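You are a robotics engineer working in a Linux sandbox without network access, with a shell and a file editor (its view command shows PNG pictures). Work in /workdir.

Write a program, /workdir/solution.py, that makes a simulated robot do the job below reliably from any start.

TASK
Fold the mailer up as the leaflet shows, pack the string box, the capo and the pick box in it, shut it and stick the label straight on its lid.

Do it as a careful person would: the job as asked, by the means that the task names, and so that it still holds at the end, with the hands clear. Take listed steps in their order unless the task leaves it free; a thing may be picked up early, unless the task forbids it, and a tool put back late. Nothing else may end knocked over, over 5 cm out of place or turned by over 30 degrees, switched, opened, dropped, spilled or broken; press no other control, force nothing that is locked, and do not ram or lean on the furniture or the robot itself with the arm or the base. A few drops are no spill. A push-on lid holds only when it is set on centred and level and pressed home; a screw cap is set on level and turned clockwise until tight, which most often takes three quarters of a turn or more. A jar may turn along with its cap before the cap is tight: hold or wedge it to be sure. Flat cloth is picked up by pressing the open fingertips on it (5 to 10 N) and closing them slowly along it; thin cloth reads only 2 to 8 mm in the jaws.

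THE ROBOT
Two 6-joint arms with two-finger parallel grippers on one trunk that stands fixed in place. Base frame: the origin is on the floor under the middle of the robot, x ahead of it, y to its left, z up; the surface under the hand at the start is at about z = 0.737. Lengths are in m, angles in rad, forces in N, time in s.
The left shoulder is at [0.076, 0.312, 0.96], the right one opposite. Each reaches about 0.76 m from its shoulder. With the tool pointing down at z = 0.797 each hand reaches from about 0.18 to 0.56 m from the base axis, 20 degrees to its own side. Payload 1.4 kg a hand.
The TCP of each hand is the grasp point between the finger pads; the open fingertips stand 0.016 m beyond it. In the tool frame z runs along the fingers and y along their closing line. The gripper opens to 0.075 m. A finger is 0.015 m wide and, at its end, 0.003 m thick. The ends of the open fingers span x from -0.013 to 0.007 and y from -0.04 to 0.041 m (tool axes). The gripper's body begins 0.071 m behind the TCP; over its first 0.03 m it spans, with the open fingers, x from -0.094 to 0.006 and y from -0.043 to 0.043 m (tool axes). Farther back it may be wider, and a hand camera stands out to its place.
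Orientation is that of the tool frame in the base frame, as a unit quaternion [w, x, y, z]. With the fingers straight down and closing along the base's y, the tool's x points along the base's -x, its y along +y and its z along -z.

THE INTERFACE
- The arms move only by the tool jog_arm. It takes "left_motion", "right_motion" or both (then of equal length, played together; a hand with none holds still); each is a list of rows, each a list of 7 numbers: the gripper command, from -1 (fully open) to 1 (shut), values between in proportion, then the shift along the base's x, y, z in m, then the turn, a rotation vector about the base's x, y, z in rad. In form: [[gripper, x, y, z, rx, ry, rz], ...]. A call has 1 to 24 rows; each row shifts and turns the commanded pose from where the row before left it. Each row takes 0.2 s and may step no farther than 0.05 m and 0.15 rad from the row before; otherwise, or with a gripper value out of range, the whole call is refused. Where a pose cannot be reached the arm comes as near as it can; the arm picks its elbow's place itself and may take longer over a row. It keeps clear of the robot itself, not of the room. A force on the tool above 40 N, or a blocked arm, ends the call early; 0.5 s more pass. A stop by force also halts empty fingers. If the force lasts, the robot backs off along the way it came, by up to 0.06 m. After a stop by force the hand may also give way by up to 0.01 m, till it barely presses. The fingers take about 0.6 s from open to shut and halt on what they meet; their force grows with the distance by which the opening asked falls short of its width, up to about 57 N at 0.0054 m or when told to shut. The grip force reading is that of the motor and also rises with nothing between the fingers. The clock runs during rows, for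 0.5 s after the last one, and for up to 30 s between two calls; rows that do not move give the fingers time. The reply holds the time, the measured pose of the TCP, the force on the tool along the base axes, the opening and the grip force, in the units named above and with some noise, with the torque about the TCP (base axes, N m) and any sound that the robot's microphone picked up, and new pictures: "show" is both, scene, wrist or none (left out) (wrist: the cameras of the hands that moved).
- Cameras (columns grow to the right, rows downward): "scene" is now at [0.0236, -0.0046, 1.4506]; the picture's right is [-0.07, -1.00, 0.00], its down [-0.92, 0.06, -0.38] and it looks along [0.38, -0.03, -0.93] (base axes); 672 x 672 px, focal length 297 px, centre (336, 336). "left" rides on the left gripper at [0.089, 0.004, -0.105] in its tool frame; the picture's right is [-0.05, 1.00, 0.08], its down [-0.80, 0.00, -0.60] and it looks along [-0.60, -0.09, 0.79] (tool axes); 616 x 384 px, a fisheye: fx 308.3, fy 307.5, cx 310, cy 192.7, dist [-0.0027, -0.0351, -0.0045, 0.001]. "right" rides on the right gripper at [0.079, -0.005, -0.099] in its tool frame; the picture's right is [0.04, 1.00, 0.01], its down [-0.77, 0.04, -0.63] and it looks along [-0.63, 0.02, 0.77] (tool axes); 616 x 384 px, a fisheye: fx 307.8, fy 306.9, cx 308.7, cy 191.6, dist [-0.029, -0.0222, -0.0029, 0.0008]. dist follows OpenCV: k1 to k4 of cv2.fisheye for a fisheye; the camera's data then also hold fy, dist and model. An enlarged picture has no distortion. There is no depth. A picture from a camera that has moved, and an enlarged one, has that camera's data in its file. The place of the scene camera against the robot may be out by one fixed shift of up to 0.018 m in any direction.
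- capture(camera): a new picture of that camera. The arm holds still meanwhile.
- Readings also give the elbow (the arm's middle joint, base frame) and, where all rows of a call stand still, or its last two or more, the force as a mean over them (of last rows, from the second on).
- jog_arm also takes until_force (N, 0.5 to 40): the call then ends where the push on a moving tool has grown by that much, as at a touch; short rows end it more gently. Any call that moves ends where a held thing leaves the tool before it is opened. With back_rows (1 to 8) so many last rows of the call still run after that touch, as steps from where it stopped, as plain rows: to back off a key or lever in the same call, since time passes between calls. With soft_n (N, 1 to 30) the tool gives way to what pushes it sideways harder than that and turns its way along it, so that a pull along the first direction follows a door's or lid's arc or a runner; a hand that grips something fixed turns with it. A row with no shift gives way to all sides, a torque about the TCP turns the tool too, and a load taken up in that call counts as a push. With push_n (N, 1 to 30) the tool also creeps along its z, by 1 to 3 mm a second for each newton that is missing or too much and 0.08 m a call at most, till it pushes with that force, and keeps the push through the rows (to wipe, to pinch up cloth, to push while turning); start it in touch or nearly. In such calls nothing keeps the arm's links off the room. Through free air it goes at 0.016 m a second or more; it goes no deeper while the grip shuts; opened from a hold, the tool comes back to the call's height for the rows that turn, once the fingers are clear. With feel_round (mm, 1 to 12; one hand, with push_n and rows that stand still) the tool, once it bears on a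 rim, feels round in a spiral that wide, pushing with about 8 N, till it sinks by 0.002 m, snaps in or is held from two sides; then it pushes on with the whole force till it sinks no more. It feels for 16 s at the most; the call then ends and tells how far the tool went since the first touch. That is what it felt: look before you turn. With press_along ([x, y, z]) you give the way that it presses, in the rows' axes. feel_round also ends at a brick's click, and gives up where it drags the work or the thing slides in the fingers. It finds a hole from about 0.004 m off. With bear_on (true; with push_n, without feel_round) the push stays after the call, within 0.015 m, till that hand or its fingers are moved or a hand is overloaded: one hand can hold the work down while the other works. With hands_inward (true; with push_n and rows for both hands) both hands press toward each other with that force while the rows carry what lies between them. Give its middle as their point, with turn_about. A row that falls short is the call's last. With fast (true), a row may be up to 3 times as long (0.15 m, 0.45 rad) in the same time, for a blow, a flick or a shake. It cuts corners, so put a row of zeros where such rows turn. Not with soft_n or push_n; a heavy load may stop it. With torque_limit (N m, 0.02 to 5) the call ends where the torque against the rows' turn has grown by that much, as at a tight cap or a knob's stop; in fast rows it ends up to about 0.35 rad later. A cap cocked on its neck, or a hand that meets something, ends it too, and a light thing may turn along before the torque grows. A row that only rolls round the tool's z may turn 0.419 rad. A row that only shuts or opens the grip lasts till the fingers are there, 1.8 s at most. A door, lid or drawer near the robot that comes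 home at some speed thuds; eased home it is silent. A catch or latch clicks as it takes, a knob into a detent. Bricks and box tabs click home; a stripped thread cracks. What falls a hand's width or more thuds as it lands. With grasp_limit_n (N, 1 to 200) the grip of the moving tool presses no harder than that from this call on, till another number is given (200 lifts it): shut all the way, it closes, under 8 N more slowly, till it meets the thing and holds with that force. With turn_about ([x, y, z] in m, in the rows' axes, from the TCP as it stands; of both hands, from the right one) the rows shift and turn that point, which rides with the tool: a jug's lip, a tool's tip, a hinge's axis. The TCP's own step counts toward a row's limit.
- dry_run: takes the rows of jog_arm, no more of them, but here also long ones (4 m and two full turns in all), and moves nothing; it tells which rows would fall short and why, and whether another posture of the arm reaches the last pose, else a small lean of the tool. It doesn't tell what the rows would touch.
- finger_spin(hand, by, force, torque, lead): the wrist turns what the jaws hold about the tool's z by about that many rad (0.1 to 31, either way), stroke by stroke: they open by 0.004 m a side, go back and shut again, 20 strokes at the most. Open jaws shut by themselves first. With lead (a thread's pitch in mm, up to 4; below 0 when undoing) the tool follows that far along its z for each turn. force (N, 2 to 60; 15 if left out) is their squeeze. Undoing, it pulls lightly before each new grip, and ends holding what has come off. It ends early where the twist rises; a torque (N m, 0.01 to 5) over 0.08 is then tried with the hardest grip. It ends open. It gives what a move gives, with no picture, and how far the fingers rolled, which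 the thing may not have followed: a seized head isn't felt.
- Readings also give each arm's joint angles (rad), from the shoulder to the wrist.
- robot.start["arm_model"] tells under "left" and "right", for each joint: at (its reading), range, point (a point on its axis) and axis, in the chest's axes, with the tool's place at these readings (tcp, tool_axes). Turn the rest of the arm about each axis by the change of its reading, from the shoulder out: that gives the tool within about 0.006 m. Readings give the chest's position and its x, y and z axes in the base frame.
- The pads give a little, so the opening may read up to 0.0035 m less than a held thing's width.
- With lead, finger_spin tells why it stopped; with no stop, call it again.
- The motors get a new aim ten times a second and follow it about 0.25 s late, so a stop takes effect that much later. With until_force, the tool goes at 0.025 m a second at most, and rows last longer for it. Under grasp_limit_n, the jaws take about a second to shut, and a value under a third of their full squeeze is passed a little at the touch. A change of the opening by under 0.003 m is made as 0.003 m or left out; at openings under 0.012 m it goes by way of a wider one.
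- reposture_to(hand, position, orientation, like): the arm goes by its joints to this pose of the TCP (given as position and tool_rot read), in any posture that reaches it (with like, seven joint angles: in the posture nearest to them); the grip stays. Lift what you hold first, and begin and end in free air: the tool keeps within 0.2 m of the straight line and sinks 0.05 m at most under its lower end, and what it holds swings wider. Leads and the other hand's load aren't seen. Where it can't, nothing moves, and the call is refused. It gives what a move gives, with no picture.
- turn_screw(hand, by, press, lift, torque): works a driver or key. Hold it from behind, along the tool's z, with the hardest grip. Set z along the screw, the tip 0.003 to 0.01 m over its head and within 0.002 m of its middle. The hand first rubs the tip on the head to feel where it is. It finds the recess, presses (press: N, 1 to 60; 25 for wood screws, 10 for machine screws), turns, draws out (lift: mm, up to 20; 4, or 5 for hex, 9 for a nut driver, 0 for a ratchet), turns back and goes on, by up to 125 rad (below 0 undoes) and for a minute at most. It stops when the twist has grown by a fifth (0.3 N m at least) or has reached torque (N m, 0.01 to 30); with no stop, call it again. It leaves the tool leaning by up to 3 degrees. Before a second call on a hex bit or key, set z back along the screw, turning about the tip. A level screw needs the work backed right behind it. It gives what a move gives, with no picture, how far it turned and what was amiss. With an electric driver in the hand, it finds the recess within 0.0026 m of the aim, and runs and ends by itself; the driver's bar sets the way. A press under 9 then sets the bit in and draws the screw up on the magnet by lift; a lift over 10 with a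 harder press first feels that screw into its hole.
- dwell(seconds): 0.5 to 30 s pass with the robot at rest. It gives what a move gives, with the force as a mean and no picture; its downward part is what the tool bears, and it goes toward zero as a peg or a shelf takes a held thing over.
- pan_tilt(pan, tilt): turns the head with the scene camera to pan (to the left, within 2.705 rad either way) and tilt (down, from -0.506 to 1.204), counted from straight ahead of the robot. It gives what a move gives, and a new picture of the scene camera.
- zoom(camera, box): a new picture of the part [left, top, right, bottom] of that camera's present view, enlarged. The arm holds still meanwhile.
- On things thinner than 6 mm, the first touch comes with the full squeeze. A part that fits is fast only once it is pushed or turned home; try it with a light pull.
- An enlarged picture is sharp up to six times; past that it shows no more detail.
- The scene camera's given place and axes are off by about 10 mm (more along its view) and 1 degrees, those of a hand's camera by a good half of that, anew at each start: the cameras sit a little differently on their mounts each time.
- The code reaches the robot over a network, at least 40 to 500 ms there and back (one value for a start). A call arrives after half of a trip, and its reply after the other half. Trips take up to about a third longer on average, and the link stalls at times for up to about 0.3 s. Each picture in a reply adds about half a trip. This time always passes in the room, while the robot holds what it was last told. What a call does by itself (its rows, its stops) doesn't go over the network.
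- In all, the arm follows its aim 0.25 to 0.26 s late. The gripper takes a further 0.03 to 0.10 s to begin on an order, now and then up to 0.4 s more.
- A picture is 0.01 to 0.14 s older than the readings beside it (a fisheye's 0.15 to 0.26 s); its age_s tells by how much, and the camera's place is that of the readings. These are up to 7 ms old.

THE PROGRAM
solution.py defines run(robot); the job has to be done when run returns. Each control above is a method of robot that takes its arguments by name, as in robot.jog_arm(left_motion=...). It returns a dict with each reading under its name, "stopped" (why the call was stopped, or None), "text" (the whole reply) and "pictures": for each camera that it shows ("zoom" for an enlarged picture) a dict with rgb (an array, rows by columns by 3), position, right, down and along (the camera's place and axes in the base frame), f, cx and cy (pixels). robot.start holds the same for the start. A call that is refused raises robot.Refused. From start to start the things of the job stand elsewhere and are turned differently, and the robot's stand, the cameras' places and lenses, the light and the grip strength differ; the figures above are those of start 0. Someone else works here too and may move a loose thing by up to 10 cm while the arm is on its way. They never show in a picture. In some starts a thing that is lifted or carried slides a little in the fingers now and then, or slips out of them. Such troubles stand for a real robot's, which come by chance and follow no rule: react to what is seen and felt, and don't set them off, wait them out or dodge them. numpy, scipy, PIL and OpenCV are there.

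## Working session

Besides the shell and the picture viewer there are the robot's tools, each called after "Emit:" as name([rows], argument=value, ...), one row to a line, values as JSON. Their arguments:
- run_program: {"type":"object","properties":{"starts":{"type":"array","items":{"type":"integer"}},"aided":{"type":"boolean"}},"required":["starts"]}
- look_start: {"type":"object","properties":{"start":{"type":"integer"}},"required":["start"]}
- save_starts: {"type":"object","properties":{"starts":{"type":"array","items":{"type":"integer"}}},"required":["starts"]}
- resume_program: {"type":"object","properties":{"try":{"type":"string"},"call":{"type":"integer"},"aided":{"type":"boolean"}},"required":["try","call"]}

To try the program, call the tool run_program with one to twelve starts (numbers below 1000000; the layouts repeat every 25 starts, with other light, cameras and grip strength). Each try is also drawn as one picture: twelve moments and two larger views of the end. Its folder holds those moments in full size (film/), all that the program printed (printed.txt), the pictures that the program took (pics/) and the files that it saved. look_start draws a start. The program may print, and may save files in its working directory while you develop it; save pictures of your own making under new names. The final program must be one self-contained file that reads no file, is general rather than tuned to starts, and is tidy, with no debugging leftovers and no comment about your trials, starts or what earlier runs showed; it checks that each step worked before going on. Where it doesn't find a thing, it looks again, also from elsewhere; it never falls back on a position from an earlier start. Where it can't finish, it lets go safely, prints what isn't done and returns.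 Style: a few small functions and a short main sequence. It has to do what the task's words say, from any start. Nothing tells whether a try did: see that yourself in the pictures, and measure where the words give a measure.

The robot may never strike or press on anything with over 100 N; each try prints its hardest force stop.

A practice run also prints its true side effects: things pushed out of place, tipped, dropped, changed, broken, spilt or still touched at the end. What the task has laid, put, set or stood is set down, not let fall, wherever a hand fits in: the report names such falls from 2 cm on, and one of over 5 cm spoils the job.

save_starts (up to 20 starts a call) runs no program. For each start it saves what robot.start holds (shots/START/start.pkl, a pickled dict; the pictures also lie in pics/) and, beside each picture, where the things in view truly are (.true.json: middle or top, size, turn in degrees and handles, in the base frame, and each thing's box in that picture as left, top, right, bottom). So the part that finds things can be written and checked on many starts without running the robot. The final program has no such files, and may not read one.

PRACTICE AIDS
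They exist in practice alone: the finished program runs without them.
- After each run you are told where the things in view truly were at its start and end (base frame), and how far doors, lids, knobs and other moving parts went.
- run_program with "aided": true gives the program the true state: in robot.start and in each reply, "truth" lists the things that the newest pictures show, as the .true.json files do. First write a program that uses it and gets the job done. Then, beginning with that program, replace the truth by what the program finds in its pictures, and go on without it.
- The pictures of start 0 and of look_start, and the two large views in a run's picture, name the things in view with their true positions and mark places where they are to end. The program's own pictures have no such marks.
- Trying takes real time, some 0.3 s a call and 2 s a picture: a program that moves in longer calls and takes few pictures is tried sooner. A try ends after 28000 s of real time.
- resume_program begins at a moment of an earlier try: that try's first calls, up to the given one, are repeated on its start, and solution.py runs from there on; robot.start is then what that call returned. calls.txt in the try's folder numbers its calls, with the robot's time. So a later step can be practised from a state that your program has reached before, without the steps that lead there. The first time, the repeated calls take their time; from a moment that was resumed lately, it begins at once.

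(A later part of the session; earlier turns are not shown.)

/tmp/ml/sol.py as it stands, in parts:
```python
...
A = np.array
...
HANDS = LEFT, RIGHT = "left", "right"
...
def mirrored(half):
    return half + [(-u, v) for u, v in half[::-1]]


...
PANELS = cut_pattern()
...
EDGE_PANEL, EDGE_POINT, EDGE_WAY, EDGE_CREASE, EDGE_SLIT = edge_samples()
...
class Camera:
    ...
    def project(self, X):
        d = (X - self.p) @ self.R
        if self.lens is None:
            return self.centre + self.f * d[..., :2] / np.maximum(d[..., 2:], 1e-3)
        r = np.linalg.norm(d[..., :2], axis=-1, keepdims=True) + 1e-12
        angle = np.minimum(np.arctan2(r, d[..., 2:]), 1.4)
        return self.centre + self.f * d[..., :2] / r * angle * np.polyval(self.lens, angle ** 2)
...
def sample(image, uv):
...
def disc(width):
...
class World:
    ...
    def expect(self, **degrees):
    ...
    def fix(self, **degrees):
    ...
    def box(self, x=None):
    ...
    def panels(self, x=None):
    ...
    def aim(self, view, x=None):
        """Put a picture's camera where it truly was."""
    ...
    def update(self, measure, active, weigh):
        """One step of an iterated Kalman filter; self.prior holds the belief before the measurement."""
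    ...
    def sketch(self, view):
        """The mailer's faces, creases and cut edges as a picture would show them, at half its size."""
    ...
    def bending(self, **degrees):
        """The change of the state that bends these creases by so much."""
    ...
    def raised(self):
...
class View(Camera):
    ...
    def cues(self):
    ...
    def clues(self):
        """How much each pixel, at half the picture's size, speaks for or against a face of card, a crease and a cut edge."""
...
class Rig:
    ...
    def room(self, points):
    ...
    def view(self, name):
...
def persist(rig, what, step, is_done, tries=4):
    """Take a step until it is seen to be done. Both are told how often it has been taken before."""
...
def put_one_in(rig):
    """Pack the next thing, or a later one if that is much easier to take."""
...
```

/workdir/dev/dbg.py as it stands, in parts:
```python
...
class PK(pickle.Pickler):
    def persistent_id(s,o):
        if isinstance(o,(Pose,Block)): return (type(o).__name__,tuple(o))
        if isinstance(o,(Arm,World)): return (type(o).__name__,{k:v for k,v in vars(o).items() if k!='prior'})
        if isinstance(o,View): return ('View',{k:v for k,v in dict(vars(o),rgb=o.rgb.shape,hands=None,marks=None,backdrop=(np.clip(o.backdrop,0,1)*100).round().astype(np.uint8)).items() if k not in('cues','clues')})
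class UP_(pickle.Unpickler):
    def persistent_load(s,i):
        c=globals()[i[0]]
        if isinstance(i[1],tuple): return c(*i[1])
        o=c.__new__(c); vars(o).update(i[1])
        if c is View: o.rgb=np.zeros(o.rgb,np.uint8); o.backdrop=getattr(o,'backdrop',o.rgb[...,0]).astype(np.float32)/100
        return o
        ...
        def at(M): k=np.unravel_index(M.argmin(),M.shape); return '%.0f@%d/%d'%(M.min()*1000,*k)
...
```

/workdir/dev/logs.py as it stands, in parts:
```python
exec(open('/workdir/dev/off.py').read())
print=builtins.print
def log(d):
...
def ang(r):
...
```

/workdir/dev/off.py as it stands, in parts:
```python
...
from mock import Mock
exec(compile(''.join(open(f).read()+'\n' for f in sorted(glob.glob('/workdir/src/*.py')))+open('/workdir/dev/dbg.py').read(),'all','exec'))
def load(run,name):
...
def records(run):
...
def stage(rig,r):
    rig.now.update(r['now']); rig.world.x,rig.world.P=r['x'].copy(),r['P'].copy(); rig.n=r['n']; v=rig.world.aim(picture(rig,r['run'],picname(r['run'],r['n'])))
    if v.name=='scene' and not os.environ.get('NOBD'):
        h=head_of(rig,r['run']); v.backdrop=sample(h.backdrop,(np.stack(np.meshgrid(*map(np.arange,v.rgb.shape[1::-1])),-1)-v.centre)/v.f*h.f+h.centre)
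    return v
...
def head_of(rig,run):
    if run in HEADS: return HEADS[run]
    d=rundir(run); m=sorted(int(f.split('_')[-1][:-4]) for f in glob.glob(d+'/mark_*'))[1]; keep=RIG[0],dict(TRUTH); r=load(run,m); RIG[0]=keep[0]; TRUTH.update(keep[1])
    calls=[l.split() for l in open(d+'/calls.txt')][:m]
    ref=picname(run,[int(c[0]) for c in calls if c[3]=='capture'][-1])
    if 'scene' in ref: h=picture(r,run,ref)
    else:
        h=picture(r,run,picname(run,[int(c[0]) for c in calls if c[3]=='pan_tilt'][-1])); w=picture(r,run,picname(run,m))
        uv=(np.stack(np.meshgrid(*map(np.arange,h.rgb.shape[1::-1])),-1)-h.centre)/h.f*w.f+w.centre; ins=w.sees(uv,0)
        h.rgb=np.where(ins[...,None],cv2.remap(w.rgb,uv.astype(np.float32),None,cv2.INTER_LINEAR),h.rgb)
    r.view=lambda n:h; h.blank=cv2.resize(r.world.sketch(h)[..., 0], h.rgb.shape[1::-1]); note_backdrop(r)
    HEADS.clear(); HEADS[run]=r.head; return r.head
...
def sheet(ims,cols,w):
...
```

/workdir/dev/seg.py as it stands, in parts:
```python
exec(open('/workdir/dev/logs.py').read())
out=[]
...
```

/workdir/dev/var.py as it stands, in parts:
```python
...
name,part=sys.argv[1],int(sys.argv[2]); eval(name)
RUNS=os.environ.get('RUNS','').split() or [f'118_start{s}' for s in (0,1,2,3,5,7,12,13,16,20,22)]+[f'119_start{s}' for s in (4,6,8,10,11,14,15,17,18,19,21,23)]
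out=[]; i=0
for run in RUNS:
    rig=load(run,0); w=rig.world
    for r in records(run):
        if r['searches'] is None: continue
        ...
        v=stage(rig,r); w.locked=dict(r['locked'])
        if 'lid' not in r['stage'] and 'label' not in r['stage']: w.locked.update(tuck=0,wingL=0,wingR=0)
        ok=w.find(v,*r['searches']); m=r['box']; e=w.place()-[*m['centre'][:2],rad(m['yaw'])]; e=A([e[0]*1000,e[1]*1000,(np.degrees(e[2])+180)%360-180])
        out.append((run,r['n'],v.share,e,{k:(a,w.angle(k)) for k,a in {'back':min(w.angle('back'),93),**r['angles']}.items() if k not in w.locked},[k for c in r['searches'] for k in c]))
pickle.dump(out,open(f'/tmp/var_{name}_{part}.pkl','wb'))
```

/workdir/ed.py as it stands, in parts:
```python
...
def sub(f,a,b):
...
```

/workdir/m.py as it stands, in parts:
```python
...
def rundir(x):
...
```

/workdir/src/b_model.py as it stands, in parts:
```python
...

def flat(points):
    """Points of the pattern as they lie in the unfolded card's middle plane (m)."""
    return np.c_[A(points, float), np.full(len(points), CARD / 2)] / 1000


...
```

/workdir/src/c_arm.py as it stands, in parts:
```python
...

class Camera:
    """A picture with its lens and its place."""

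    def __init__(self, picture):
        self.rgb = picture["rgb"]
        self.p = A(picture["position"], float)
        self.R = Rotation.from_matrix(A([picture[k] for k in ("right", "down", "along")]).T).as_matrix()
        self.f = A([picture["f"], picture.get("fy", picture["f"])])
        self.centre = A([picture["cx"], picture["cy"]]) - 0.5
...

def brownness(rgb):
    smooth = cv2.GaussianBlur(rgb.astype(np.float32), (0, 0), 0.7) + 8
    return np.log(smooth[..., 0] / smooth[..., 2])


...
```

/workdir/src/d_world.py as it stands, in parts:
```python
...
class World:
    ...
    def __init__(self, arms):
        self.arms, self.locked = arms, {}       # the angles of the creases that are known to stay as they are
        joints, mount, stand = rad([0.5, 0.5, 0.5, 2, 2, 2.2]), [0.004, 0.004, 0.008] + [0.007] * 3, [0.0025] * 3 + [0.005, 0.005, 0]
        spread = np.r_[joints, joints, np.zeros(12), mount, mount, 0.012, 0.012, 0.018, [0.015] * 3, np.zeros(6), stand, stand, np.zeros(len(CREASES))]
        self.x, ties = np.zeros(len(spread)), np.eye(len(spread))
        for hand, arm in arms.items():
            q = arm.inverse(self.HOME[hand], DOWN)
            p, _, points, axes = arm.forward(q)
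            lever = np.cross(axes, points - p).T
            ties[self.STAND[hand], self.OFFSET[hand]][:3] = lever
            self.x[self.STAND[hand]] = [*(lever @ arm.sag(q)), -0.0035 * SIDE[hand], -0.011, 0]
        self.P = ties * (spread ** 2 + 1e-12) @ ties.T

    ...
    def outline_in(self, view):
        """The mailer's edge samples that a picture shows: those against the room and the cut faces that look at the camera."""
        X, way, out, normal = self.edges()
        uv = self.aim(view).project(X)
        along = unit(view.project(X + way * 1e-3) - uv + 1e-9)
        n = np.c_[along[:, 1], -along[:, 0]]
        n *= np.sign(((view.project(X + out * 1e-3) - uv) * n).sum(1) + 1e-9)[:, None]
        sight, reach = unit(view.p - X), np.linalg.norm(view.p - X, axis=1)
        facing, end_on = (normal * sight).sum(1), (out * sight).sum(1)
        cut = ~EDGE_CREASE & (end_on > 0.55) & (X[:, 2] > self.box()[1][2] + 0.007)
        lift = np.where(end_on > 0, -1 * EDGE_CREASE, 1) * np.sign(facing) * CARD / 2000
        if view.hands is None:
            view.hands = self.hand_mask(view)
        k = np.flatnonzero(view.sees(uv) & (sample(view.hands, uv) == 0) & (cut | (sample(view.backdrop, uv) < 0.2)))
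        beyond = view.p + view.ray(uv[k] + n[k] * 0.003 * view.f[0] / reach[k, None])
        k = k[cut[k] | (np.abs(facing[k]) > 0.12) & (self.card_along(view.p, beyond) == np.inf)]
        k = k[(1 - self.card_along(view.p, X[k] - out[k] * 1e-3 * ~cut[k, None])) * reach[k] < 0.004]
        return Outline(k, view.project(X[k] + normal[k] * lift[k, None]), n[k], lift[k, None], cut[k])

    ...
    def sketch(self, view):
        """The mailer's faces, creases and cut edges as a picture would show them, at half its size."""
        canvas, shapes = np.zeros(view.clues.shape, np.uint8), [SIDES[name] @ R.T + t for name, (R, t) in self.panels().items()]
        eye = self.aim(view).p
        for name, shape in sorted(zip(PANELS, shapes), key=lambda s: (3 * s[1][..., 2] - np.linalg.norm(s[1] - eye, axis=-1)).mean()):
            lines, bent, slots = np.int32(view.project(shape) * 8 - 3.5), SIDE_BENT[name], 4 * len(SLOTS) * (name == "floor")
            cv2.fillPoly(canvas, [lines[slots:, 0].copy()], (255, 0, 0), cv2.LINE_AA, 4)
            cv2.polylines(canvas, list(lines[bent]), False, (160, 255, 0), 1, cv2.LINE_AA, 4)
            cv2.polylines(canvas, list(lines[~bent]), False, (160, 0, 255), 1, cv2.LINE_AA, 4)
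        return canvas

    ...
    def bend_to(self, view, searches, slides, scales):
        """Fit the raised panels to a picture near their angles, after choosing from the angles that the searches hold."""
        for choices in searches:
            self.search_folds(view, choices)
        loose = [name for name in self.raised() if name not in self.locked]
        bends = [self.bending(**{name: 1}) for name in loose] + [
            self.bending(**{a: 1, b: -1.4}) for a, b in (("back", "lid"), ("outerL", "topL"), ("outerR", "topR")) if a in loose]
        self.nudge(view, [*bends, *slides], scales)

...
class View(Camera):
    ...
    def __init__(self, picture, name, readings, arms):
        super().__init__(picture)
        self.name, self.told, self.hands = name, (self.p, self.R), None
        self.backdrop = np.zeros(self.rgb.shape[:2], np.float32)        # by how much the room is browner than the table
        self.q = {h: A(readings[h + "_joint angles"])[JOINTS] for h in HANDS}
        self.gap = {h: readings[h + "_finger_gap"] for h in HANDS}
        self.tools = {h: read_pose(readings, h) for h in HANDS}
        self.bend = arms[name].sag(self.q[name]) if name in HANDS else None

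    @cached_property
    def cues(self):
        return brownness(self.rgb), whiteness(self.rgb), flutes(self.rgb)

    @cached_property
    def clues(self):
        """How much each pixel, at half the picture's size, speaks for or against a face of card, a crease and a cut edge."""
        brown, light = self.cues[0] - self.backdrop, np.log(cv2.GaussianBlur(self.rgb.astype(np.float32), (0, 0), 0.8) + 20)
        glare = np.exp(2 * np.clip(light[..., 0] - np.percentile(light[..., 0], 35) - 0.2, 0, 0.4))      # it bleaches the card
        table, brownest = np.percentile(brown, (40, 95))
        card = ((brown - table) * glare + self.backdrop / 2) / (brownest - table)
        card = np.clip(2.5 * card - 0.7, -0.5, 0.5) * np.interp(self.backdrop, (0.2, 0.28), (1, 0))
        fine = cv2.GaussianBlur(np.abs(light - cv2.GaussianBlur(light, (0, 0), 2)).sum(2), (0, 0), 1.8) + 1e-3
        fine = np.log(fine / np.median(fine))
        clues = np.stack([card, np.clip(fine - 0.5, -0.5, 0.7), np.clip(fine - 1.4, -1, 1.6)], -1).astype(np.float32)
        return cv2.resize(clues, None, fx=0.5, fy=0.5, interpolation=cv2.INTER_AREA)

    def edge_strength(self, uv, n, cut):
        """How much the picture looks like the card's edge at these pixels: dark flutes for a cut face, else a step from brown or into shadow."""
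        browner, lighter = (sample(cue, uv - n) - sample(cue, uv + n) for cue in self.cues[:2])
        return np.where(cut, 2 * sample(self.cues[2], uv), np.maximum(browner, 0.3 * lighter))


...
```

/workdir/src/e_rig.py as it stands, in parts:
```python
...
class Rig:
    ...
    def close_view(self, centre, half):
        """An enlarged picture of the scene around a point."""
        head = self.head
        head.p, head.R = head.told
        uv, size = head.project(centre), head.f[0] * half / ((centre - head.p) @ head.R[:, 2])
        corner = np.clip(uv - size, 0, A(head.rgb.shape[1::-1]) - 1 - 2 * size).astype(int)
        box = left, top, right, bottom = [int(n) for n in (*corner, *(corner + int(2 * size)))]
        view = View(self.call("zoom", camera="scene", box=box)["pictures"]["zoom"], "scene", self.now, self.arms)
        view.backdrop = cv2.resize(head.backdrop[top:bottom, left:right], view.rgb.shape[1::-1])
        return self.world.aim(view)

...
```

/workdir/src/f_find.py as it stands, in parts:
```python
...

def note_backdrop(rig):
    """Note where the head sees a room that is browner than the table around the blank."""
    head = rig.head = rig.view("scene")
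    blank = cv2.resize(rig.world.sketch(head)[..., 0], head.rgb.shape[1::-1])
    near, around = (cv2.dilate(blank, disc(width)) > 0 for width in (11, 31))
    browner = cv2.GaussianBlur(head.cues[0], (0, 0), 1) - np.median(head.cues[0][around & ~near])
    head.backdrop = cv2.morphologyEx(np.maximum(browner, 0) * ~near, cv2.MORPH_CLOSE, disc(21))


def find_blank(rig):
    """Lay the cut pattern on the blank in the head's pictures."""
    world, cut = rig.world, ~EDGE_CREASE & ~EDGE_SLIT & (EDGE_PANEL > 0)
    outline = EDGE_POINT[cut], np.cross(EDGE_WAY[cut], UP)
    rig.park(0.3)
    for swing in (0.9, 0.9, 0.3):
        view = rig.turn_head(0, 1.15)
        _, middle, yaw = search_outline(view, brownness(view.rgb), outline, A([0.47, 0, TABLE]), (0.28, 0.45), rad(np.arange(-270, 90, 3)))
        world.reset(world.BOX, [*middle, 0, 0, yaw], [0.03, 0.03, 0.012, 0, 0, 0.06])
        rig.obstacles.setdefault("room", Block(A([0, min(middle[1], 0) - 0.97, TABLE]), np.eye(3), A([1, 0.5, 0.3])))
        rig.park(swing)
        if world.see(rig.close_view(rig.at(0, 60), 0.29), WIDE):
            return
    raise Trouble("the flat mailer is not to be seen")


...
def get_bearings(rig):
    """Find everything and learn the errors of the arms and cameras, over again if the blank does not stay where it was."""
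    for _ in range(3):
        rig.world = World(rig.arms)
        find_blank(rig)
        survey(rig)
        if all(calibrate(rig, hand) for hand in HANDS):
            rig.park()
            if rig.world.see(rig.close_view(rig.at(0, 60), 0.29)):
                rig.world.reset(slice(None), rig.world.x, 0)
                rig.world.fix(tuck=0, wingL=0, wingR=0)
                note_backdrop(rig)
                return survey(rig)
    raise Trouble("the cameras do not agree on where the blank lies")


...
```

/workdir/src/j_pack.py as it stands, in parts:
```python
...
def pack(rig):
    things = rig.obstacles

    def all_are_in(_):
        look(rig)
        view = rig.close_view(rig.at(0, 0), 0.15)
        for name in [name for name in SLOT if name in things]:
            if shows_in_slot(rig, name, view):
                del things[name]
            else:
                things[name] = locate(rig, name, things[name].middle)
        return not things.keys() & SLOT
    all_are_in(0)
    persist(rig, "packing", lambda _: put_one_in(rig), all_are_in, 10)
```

View /tmp/a.png

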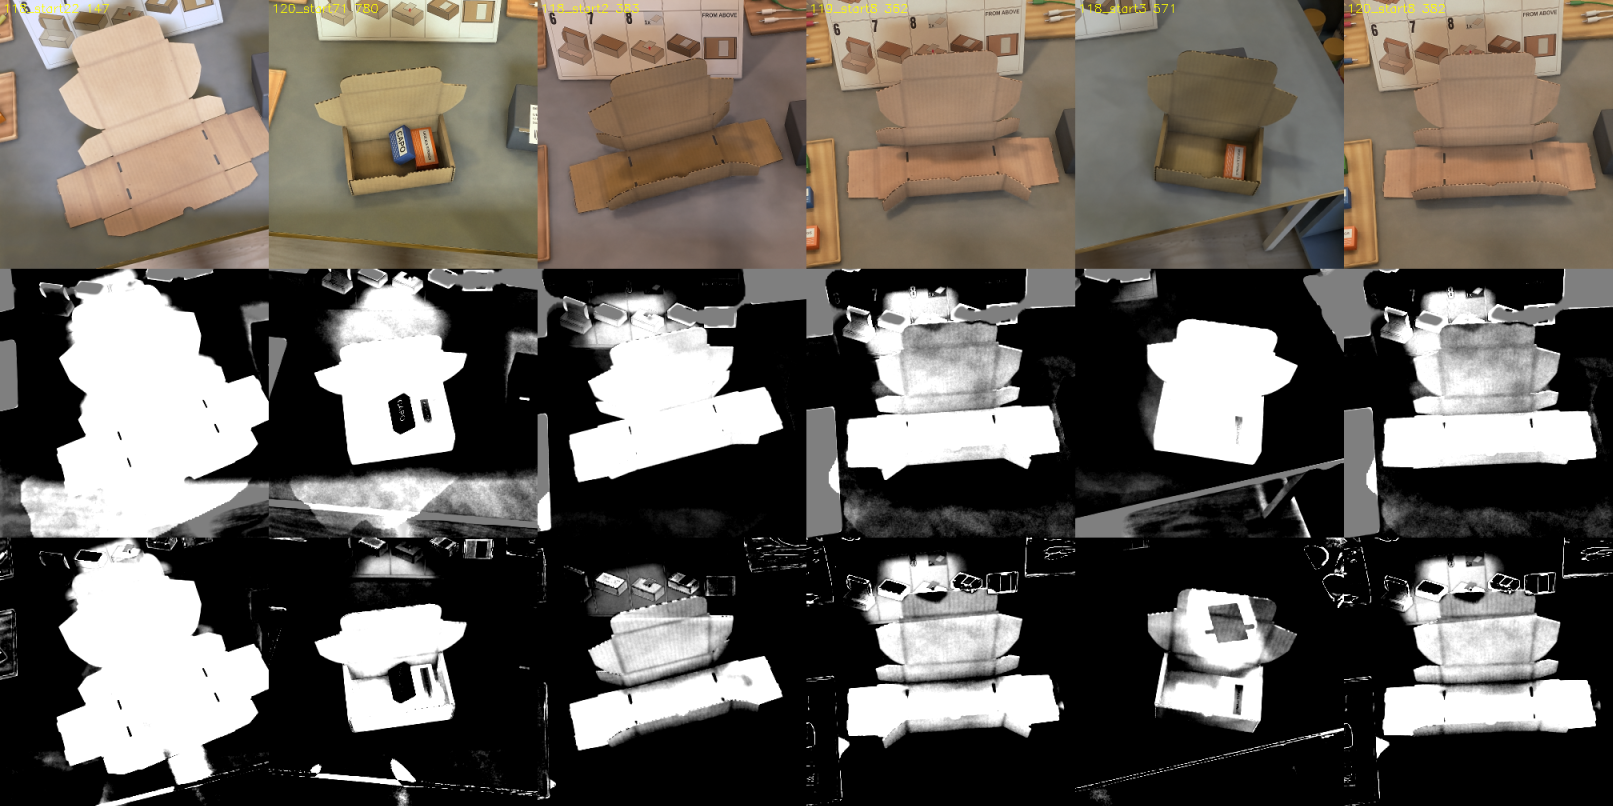

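```bash
cd /workdir && cp -r src old/src_120b && cat > /tmp/e1.py <<'E'
from ed import sub
sub('c_','''def brownness(rgb):
    smooth = cv2.GaussianBlur(rgb.astype(np.float32), (0, 0), 0.7) + 8
    return np.log(smooth[..., 0] / smooth[..., 2])
''','''def tinge(rgb):
    """A picture's colours without their brightness."""
    light = np.log(cv2.GaussianBlur(rgb.astype(np.float32), (0, 0), 0.7) + 8)
    return light - light.mean(2, keepdims=True)


def brownness(rgb):
    return tinge(rgb) @ BROWN
''')
sub('c_','''class Camera:''','''BROWN = np.float32([1, 0, -1])


class Camera:''')
sub('d_','''        self.backdrop = np.zeros(self.rgb.shape[:2], np.float32)        # by how much the room is browner than the table
''','''        self.room, self.card = np.zeros(self.rgb.shape, np.float32), BROWN      # the tinges of the room without the mailer, and of card
''')
sub('d_','''        brown, light = self.cues[0] - self.backdrop, np.log(cv2.GaussianBlur(self.rgb.astype(np.float32), (0, 0), 0.8) + 20)
        glare = np.exp(2 * np.clip(light[..., 0] - np.percentile(light[..., 0], 35) - 0.2, 0, 0.4))      # it bleaches the card
        table, brownest = np.percentile(brown, (40, 95))
        card = ((brown - table) * glare + self.backdrop / 2) / (brownest - table)
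        card = np.clip(2.5 * card - 0.7, -0.5, 0.5) * np.interp(self.backdrop, (0.2, 0.28), (1, 0))
''','''        apart, light = self.card - self.room, np.log(cv2.GaussianBlur(self.rgb.astype(np.float32), (0, 0), 0.8) + 20)
        card = np.clip(2.5 * ((tinge(self.rgb) - self.room - 0.47 * apart) * apart).sum(2) / ((apart ** 2).sum(2) + 0.003), -0.5, 0.5)
''')
sub('d_','''    def edge_strength(''','''    @cached_property
    def contrast(self):
        """By how much card is browner than the room at each pixel."""
        return cv2.morphologyEx((self.card - self.room) @ BROWN, cv2.MORPH_OPEN, np.ones((41, 41), np.uint8))

    def edge_strength(''')
sub('d_','(sample(view.backdrop, uv) < 0.2)','(sample(view.contrast, uv) > 0.2)')
sub('d_','np.zeros(view.clues.shape, np.uint8)','np.zeros_like(view.rgb[::2, ::2])')
sub('d_','''        loose = [name for name in self.raised() if name not in self.locked]
        bends = [self.bending(**{name: 1}) for name in loose] + [
            self.bending(**{a: 1, b: -1.4}) for a, b in (("back", "lid"), ("outerL", "topL"), ("outerR", "topR")) if a in loose]
''','''        loose = [name for name in self.raised() if name not in self.locked]
        bends = [self.bending(**{name: 1}) for name in loose] + [
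            self.bending(**{"outer" + end: 1, "top" + end: -1.4}) for end in "LR" if "outer" + end in loose]
''')
sub('d_','''            cv2.polylines(canvas, list(lines[bent])''','''            if name == "floor" and self.packed:
                cv2.fillPoly(canvas, [np.int32(view.project(CONTENTS @ self.box()[0].T + self.box()[1]) * 8)], (0, 128, 0), cv2.LINE_AA, 4)
            cv2.polylines(canvas, list(lines[bent])''')
sub('d_','''        """The mailer's faces, creases and cut edges as a picture would show them, at half its size."""''',
'''        """The mailer's faces, its creases or printed contents, and its cut edges as a picture would show them, at half its size."""''')
sub('d_','''        joints, mount, stand = rad''','''        self.packed = False
        joints, mount, stand = rad''')
sub('b_','''

def flat(points):''','''CONTENTS = A([(u, v, 22) for u, v in mirrored([(70, -25), (70, 32)])]) / 1000


def flat(points):''')
sub('e_','''        view.backdrop = cv2.resize(head.backdrop[top:bottom, left:right], view.rgb.shape[1::-1])
''','''        view.room, view.card = cv2.resize(head.room[top:bottom, left:right], view.rgb.shape[1::-1]), head.card
''')
s=open('src/f_find.py').read()
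a=s.index('def note_backdrop'); b=s.index('def find_blank')
s=s[:a]+'''def note_colours(rig):
    """Note how the card looks to the head's camera, and how the room does without the blank."""
    head = rig.head = rig.view("scene")
    blank = cv2.resize(rig.world.sketch(head)[..., 0], head.rgb.shape[1::-1])
    head.card = np.median(tinge(head.rgb)[blank == 255], axis=0)
    head.room = tinge(cv2.inpaint(head.rgb, cv2.dilate(blank, disc(5)), 5, cv2.INPAINT_TELEA))


'''+s[b:]
s=s.replace('note_backdrop(rig)','note_colours(rig)').replace('fix(tuck=0, wingL=0, wingR=0)','fix(lid=0, tuck=0, wingL=0, wingR=0)')
open('src/f_find.py','w').write(s)
sub('j_','''    persist(rig, "packing", lambda _: put_one_in(rig), all_are_in, 10)
''','''    persist(rig, "packing", lambda _: put_one_in(rig), all_are_in, 10)
    rig.world.packed = True
''')
# dev
s=open('dev/off.py').read()
s=s.replace("v.backdrop=sample(h.backdrop,(np.stack(np.meshgrid(*map(np.arange,v.rgb.shape[1::-1])),-1)-v.centre)/v.f*h.f+h.centre)","v.card=h.card; v.room=cv2.remap(h.room,((np.stack(np.meshgrid(*map(np.arange,v.rgb.shape[1::-1])),-1)-v.centre)/v.f*h.f+h.centre).astype(np.float32),None,cv2.INTER_LINEAR)").replace('note_backdrop','note_colours')
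open('dev/off.py','w').write(s)
s=open('dev/dbg.py').read()
s=s.replace("backdrop=(np.clip(o.backdrop,0,1)*100).round().astype(np.uint8)).items() if k not in('cues','clues')","room=cv2.imencode('.jpg',np.uint8(np.clip(o.room*127+128,0,255)),[cv2.IMWRITE_JPEG_QUALITY,88])[1]).items() if k not in('cues','clues','contrast','backdrop','blank')")
s=s.replace("o.backdrop=getattr(o,'backdrop',o.rgb[...,0]).astype(np.float32)/100","o.room=(cv2.imdecode(o.room,1).astype(np.float32)-127.5)/127 if hasattr(o,'room') else np.float32(o.rgb); o.card=getattr(o,'card',BROWN*.3)\n        if c is World: vars(o).setdefault('packed',False)")
open('dev/dbg.py','w').write(s)
s=open('dev/var.py').read()
s=s.replace("""        if 'lid' not in r['stage'] and 'label' not in r['stage']: w.locked.update(tuck=0,wingL=0,wingR=0)
""","""        w.packed=any(k in r['stage'] for k in('lid','label','again'))
        if 'lid' not in r['stage'] and 'label' not in r['stage']: w.locked.update(lid=0,tuck=0,wingL=0,wingR=0)
        if r['searches'] and r['searches'][0].get('lid',[0])[0]==-10: w.locked['lid']=0; del r['searches'][0]['lid']
        if run=='120_start67' and r['n']>974:
            for k in('lid','tuck'): w.locked.pop(k)
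            r['searches']=[{"lid": range(0, 93, 3), "tuck": range(40, 111, 7)}]
        if run in('120_start60','120_start69') and r['n']>500: continue
""").replace("(4,6,8,10,11,14,15,17,18,19,21,23)]","(4,6,8,10,11,14,15,17,18,19,21,23)]+[f'120_start{s}' for s in (8,54,60,61,66,67,69,71,72,73)]")
s=s.replace("    rig=load(run,0); w=rig.world\n","    rig=load(run,0); w=rig.world; T={}; TT={}\n    for r in log(rundir(run)):\n        T={**T,**{k:a for k,a in ang(r).items() if k!='back'}}; TT[r['n']]=T\n").replace("**r['angles']}","**{k:a for k,a in TT[r['n']].items() if k in('lid','tuck')},**r['angles']}").replace('dev/off.py','dev/logs.py')
open('dev/var.py','w').write(s)
E
PYTHONPATH=. python3 /tmp/e1.py; grep -n backdrop src/* dev/dbg.py dev/mock.py dev/ev.py | cut -c1-80; time timeout 570 ./var "V()"
```

```text
dev/dbg.py:32:        if isinstance(o,View): return ('View',{k:v for k,v in dict
V() 927 bad 54 mean share 0.804 p5 0.66 mean err 0.75
118/1:235 0.78 *fearL=9~24 | 118/1:519 0.76 bearR=88~113 *topR=70~25 innerR=47~93 | 118/13:611 0.68 *tuck=80~98 | 118/13:641 0.88 *tuck=89~111 | 118/16:370 0.74 *topL=70~40 | 118/16:390 0.75 *topL=70~42 | 118/16:410 0.78 *topL=70~44 | 118/16:429 0.77 *topL=70~44 | 118/16:449 0.77 *topL=70~46 | 118/16:469 0.76 *topL=71~47 | 118/20:465 0.75 *topR=64~77 | 118/20:503 0.81 innerR=39~89 *topR=76~30 | 118/20:722 0.66 *tuck=87~95 | 118/20:748 0.85 *lid=91~116 *tuck=89~110 wingR=89~75 | 118/22:134 0.29 bearL=9~-3 | 118/22:147 0.42 bearL=9~-5 | 118/22:164 0.42  | 118/3:325 0.13 [-13  99  -1]back=93~113 front=93~71 | 118/3:689 0.58 *tuck=44~51 | 118/3:718 0.69 *tuck=85~94 | 118/3:744 0.92 *tuck=89~108 | 118/7:394 0.72 *bearR=-13~18 | 118/7:591 0.80 innerR=39~95 *topR=76~27 | 120/54:717 0.65 *tuck=45~51 | 120/54:745 0.58 *tuck=82~92 | 120/54:775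 0.89 *tuck=89~112 wingR=89~67 | 120/60:413 0.80 *innerR=53~3 *topR=4~59 *outerR=38~32 | 120/60:476 0.83 *innerR=69~96 *topR=34~9 | 120/61:670 0.70 *tuck=52~66 wingL=86~69 | 120/61:683 0.68 *tuck=52~65 wingL=86~68 | 120/61:696 0.71 *tuck=52~58 wingL=86~69 | 120/61:712 0.69 *tuck=52~65 wingL=86~69 | 120/61:725 0.70 *tuck=52~64 wingL=86~69 | 120/61:743 0.70 *tuck=52~62 wingL=86~69 | 120/61:759 0.71 *tuck=52~64 wingL=86~69 | 120/66:807 0.92 *tuck=96~115 | 120/67:974 0.71 *tuck=61~72 | 120/67:975 0.67 *tuck=61~99 | 120/67:983 0.66 *tuck=61~94 | 120/67:992 0.59 *tuck=60~90 | 120/67:1010 0.76 *tuck=60~54 | 120/67:1019 0.75 *tuck=60~84 | 120/67:1028 0.68 *tuck=60~85 | 120/67:1050 0.84 *lid=66~56 | 120/67:1056 0.81 *tuck=49~55 | 120/67:1105 0.86 *lid=69~56 | 120/71:645 0.82 *topR=50~10 *innerR=55~95 | 120/71:806 0.13 [-38   5   4] | 120/72:678 0.60 *tuck=44~51 | 120/73:795 0.63 *tuck=82~98 | 120/73:825 0.90 *tuck=89~110 | 120/8:184 0.52  | 120/8:734 0.55 *tuck=45~52 | 120/8:789 0.77 *lid=91~104 *tuck=89~75 wingR=89~60
real	9m20.775s
user	18m24.436s
sys	0m2.106s
```

```bash
cd /workdir && cat > /tmp/q13.py <<'E'
exec(open('/workdir/dev/logs.py').read())
for d in sorted(glob.glob('/workdir/runs/118_start*')+glob.glob('/workdir/runs/120_start*')):
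    T={}
    for r in log(d):
        T.update(ang(r)); by=[b.split(':')[0] for b in r['by']]
        if 'lead_lid_down' in by and 'make_room' not in by and 'heard' in r['now'].get('text',''): print(d[14:],r['n'],re.findall('heard.*',r['now']['text']),T['lid'],T['tuck'])
        if by[-1:]==['crease_tuck'] and r['control']=='jog_arm':
            for h in HANDS:
                if r['goal'][h][2]<.02 and r['goal'][h][0][2]>.8: print('   ',d[14:],r['n'],'squeeze',T['lid'],T['tuck'],r['now'][h+'_finger_gap'],r['now'][h+'_finger_force'])
E
python3 /tmp/q13.py; grep -h "heard" runs/120_start{66,8,73,54}/trace.txt | awk '$1>690' | cut -c1-120
```

```text
    118_start13 602 squeeze 50.1 136.8 0.0173 5.1
    118_start13 603 squeeze 50.4 136.7 0.0173 5.1
    118_start13 604 squeeze 50.4 136.7 0.017 4.1
    118_start20 713 squeeze 41.8 147.3 0.0164 4.6
    118_start20 714 squeeze 43.9 147.4 0.0164 4.1
    118_start20 715 squeeze 43.8 147.4 0.0164 4.2
    118_start3 713 squeeze 42.3 147.5 0.0166 3.3
    120_start54 740 squeeze 46.2 141.7 0.017 4.3
    120_start61 661 squeeze 59.2 63.2 0.0173 1.0
    120_start61 662 squeeze 68.2 73.5 0.0173 2.4
    120_start61 663 squeeze 68.2 73.5 0.0173 1.8
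    120_start66 691 squeeze 49.5 130.8 0.0174 6.2
    120_start66 692 squeeze 55.5 130.3 0.0172 5.2
    120_start66 693 squeeze 55.5 130.3 0.0172 5.6
    120_start66 752 squeeze 48.3 133.8 0.0174 6.2
    120_start66 753 squeeze 54.3 133.5 0.0174 5.6
    120_start66 754 squeeze 54.4 133.4 0.0174 5.3
    120_start66 781 squeeze 36.6 172.0 0.0042 58.0
    120_start67 969 squeeze 62.7 106.1 0.0174 8.7
    120_start73 790 squeeze 47.2 141.6 0.0172 3.7
    120_start8 754 squeeze 43.8 145.0 0.0169 3.2
    120_start8 755 squeeze 44.1 144.8 0.0168 4.0
    120_start8 756 squeeze 44.1 144.8 0.0168 3.7
```

```bash
cd /workdir && cat > /tmp/q14.py <<'E'
exec(open('/workdir/dev/logs.py').read())
ims=[]
for run,n in (('120_start8',734),('120_start73',795),('120_start54',745)):
    rig=load(run,0); w=rig.world; T={}
    for r in log(rundir(run)):
        if r['n']<=n: T.update(ang(r))
    r=[r for r in records(run) if r['n']==n][0]; v=stage(rig,r); w.x=r['after'].copy(); w.expect(**T); print({k:T[k] for k in('back','lid','tuck','wingL','wingR')})
    w.aim(v); im=cv2.resize(v.rgb,None,fx=2,fy=2,interpolation=cv2.INTER_CUBIC)
    for name in('lid','tuck','wingL','wingR','front'):
        R,t=w.panels()[name]
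        for q in v.project(EDGE_POINT[EDGE_PANEL==list(PANELS).index(name)]@R.T+t): cv2.circle(im,tuple(np.int32(q*2+1)),1,(0,255,0) if name!='tuck' else (0,0,255),-1)
    c=np.int32(v.project(rig.at(0,20,90))*2); ims.append(im[c[1]-300:c[1]+300,c[0]-300:c[0]+300])
sheet(ims,3,600)
E
python3 /tmp/q14.py
```

```text
{'back': 89.9, 'lid': 1.3, 'tuck': 45.0, 'wingL': 85.5, 'wingR': 81.9}
{'back': 90.2, 'lid': 24.9, 'tuck': 82.0, 'wingL': 82.7, 'wingR': 86.3}
{'back': 90.5, 'lid': 24.5, 'tuck': 82.0, 'wingL': 82.2, 'wingR': 86.9}
```

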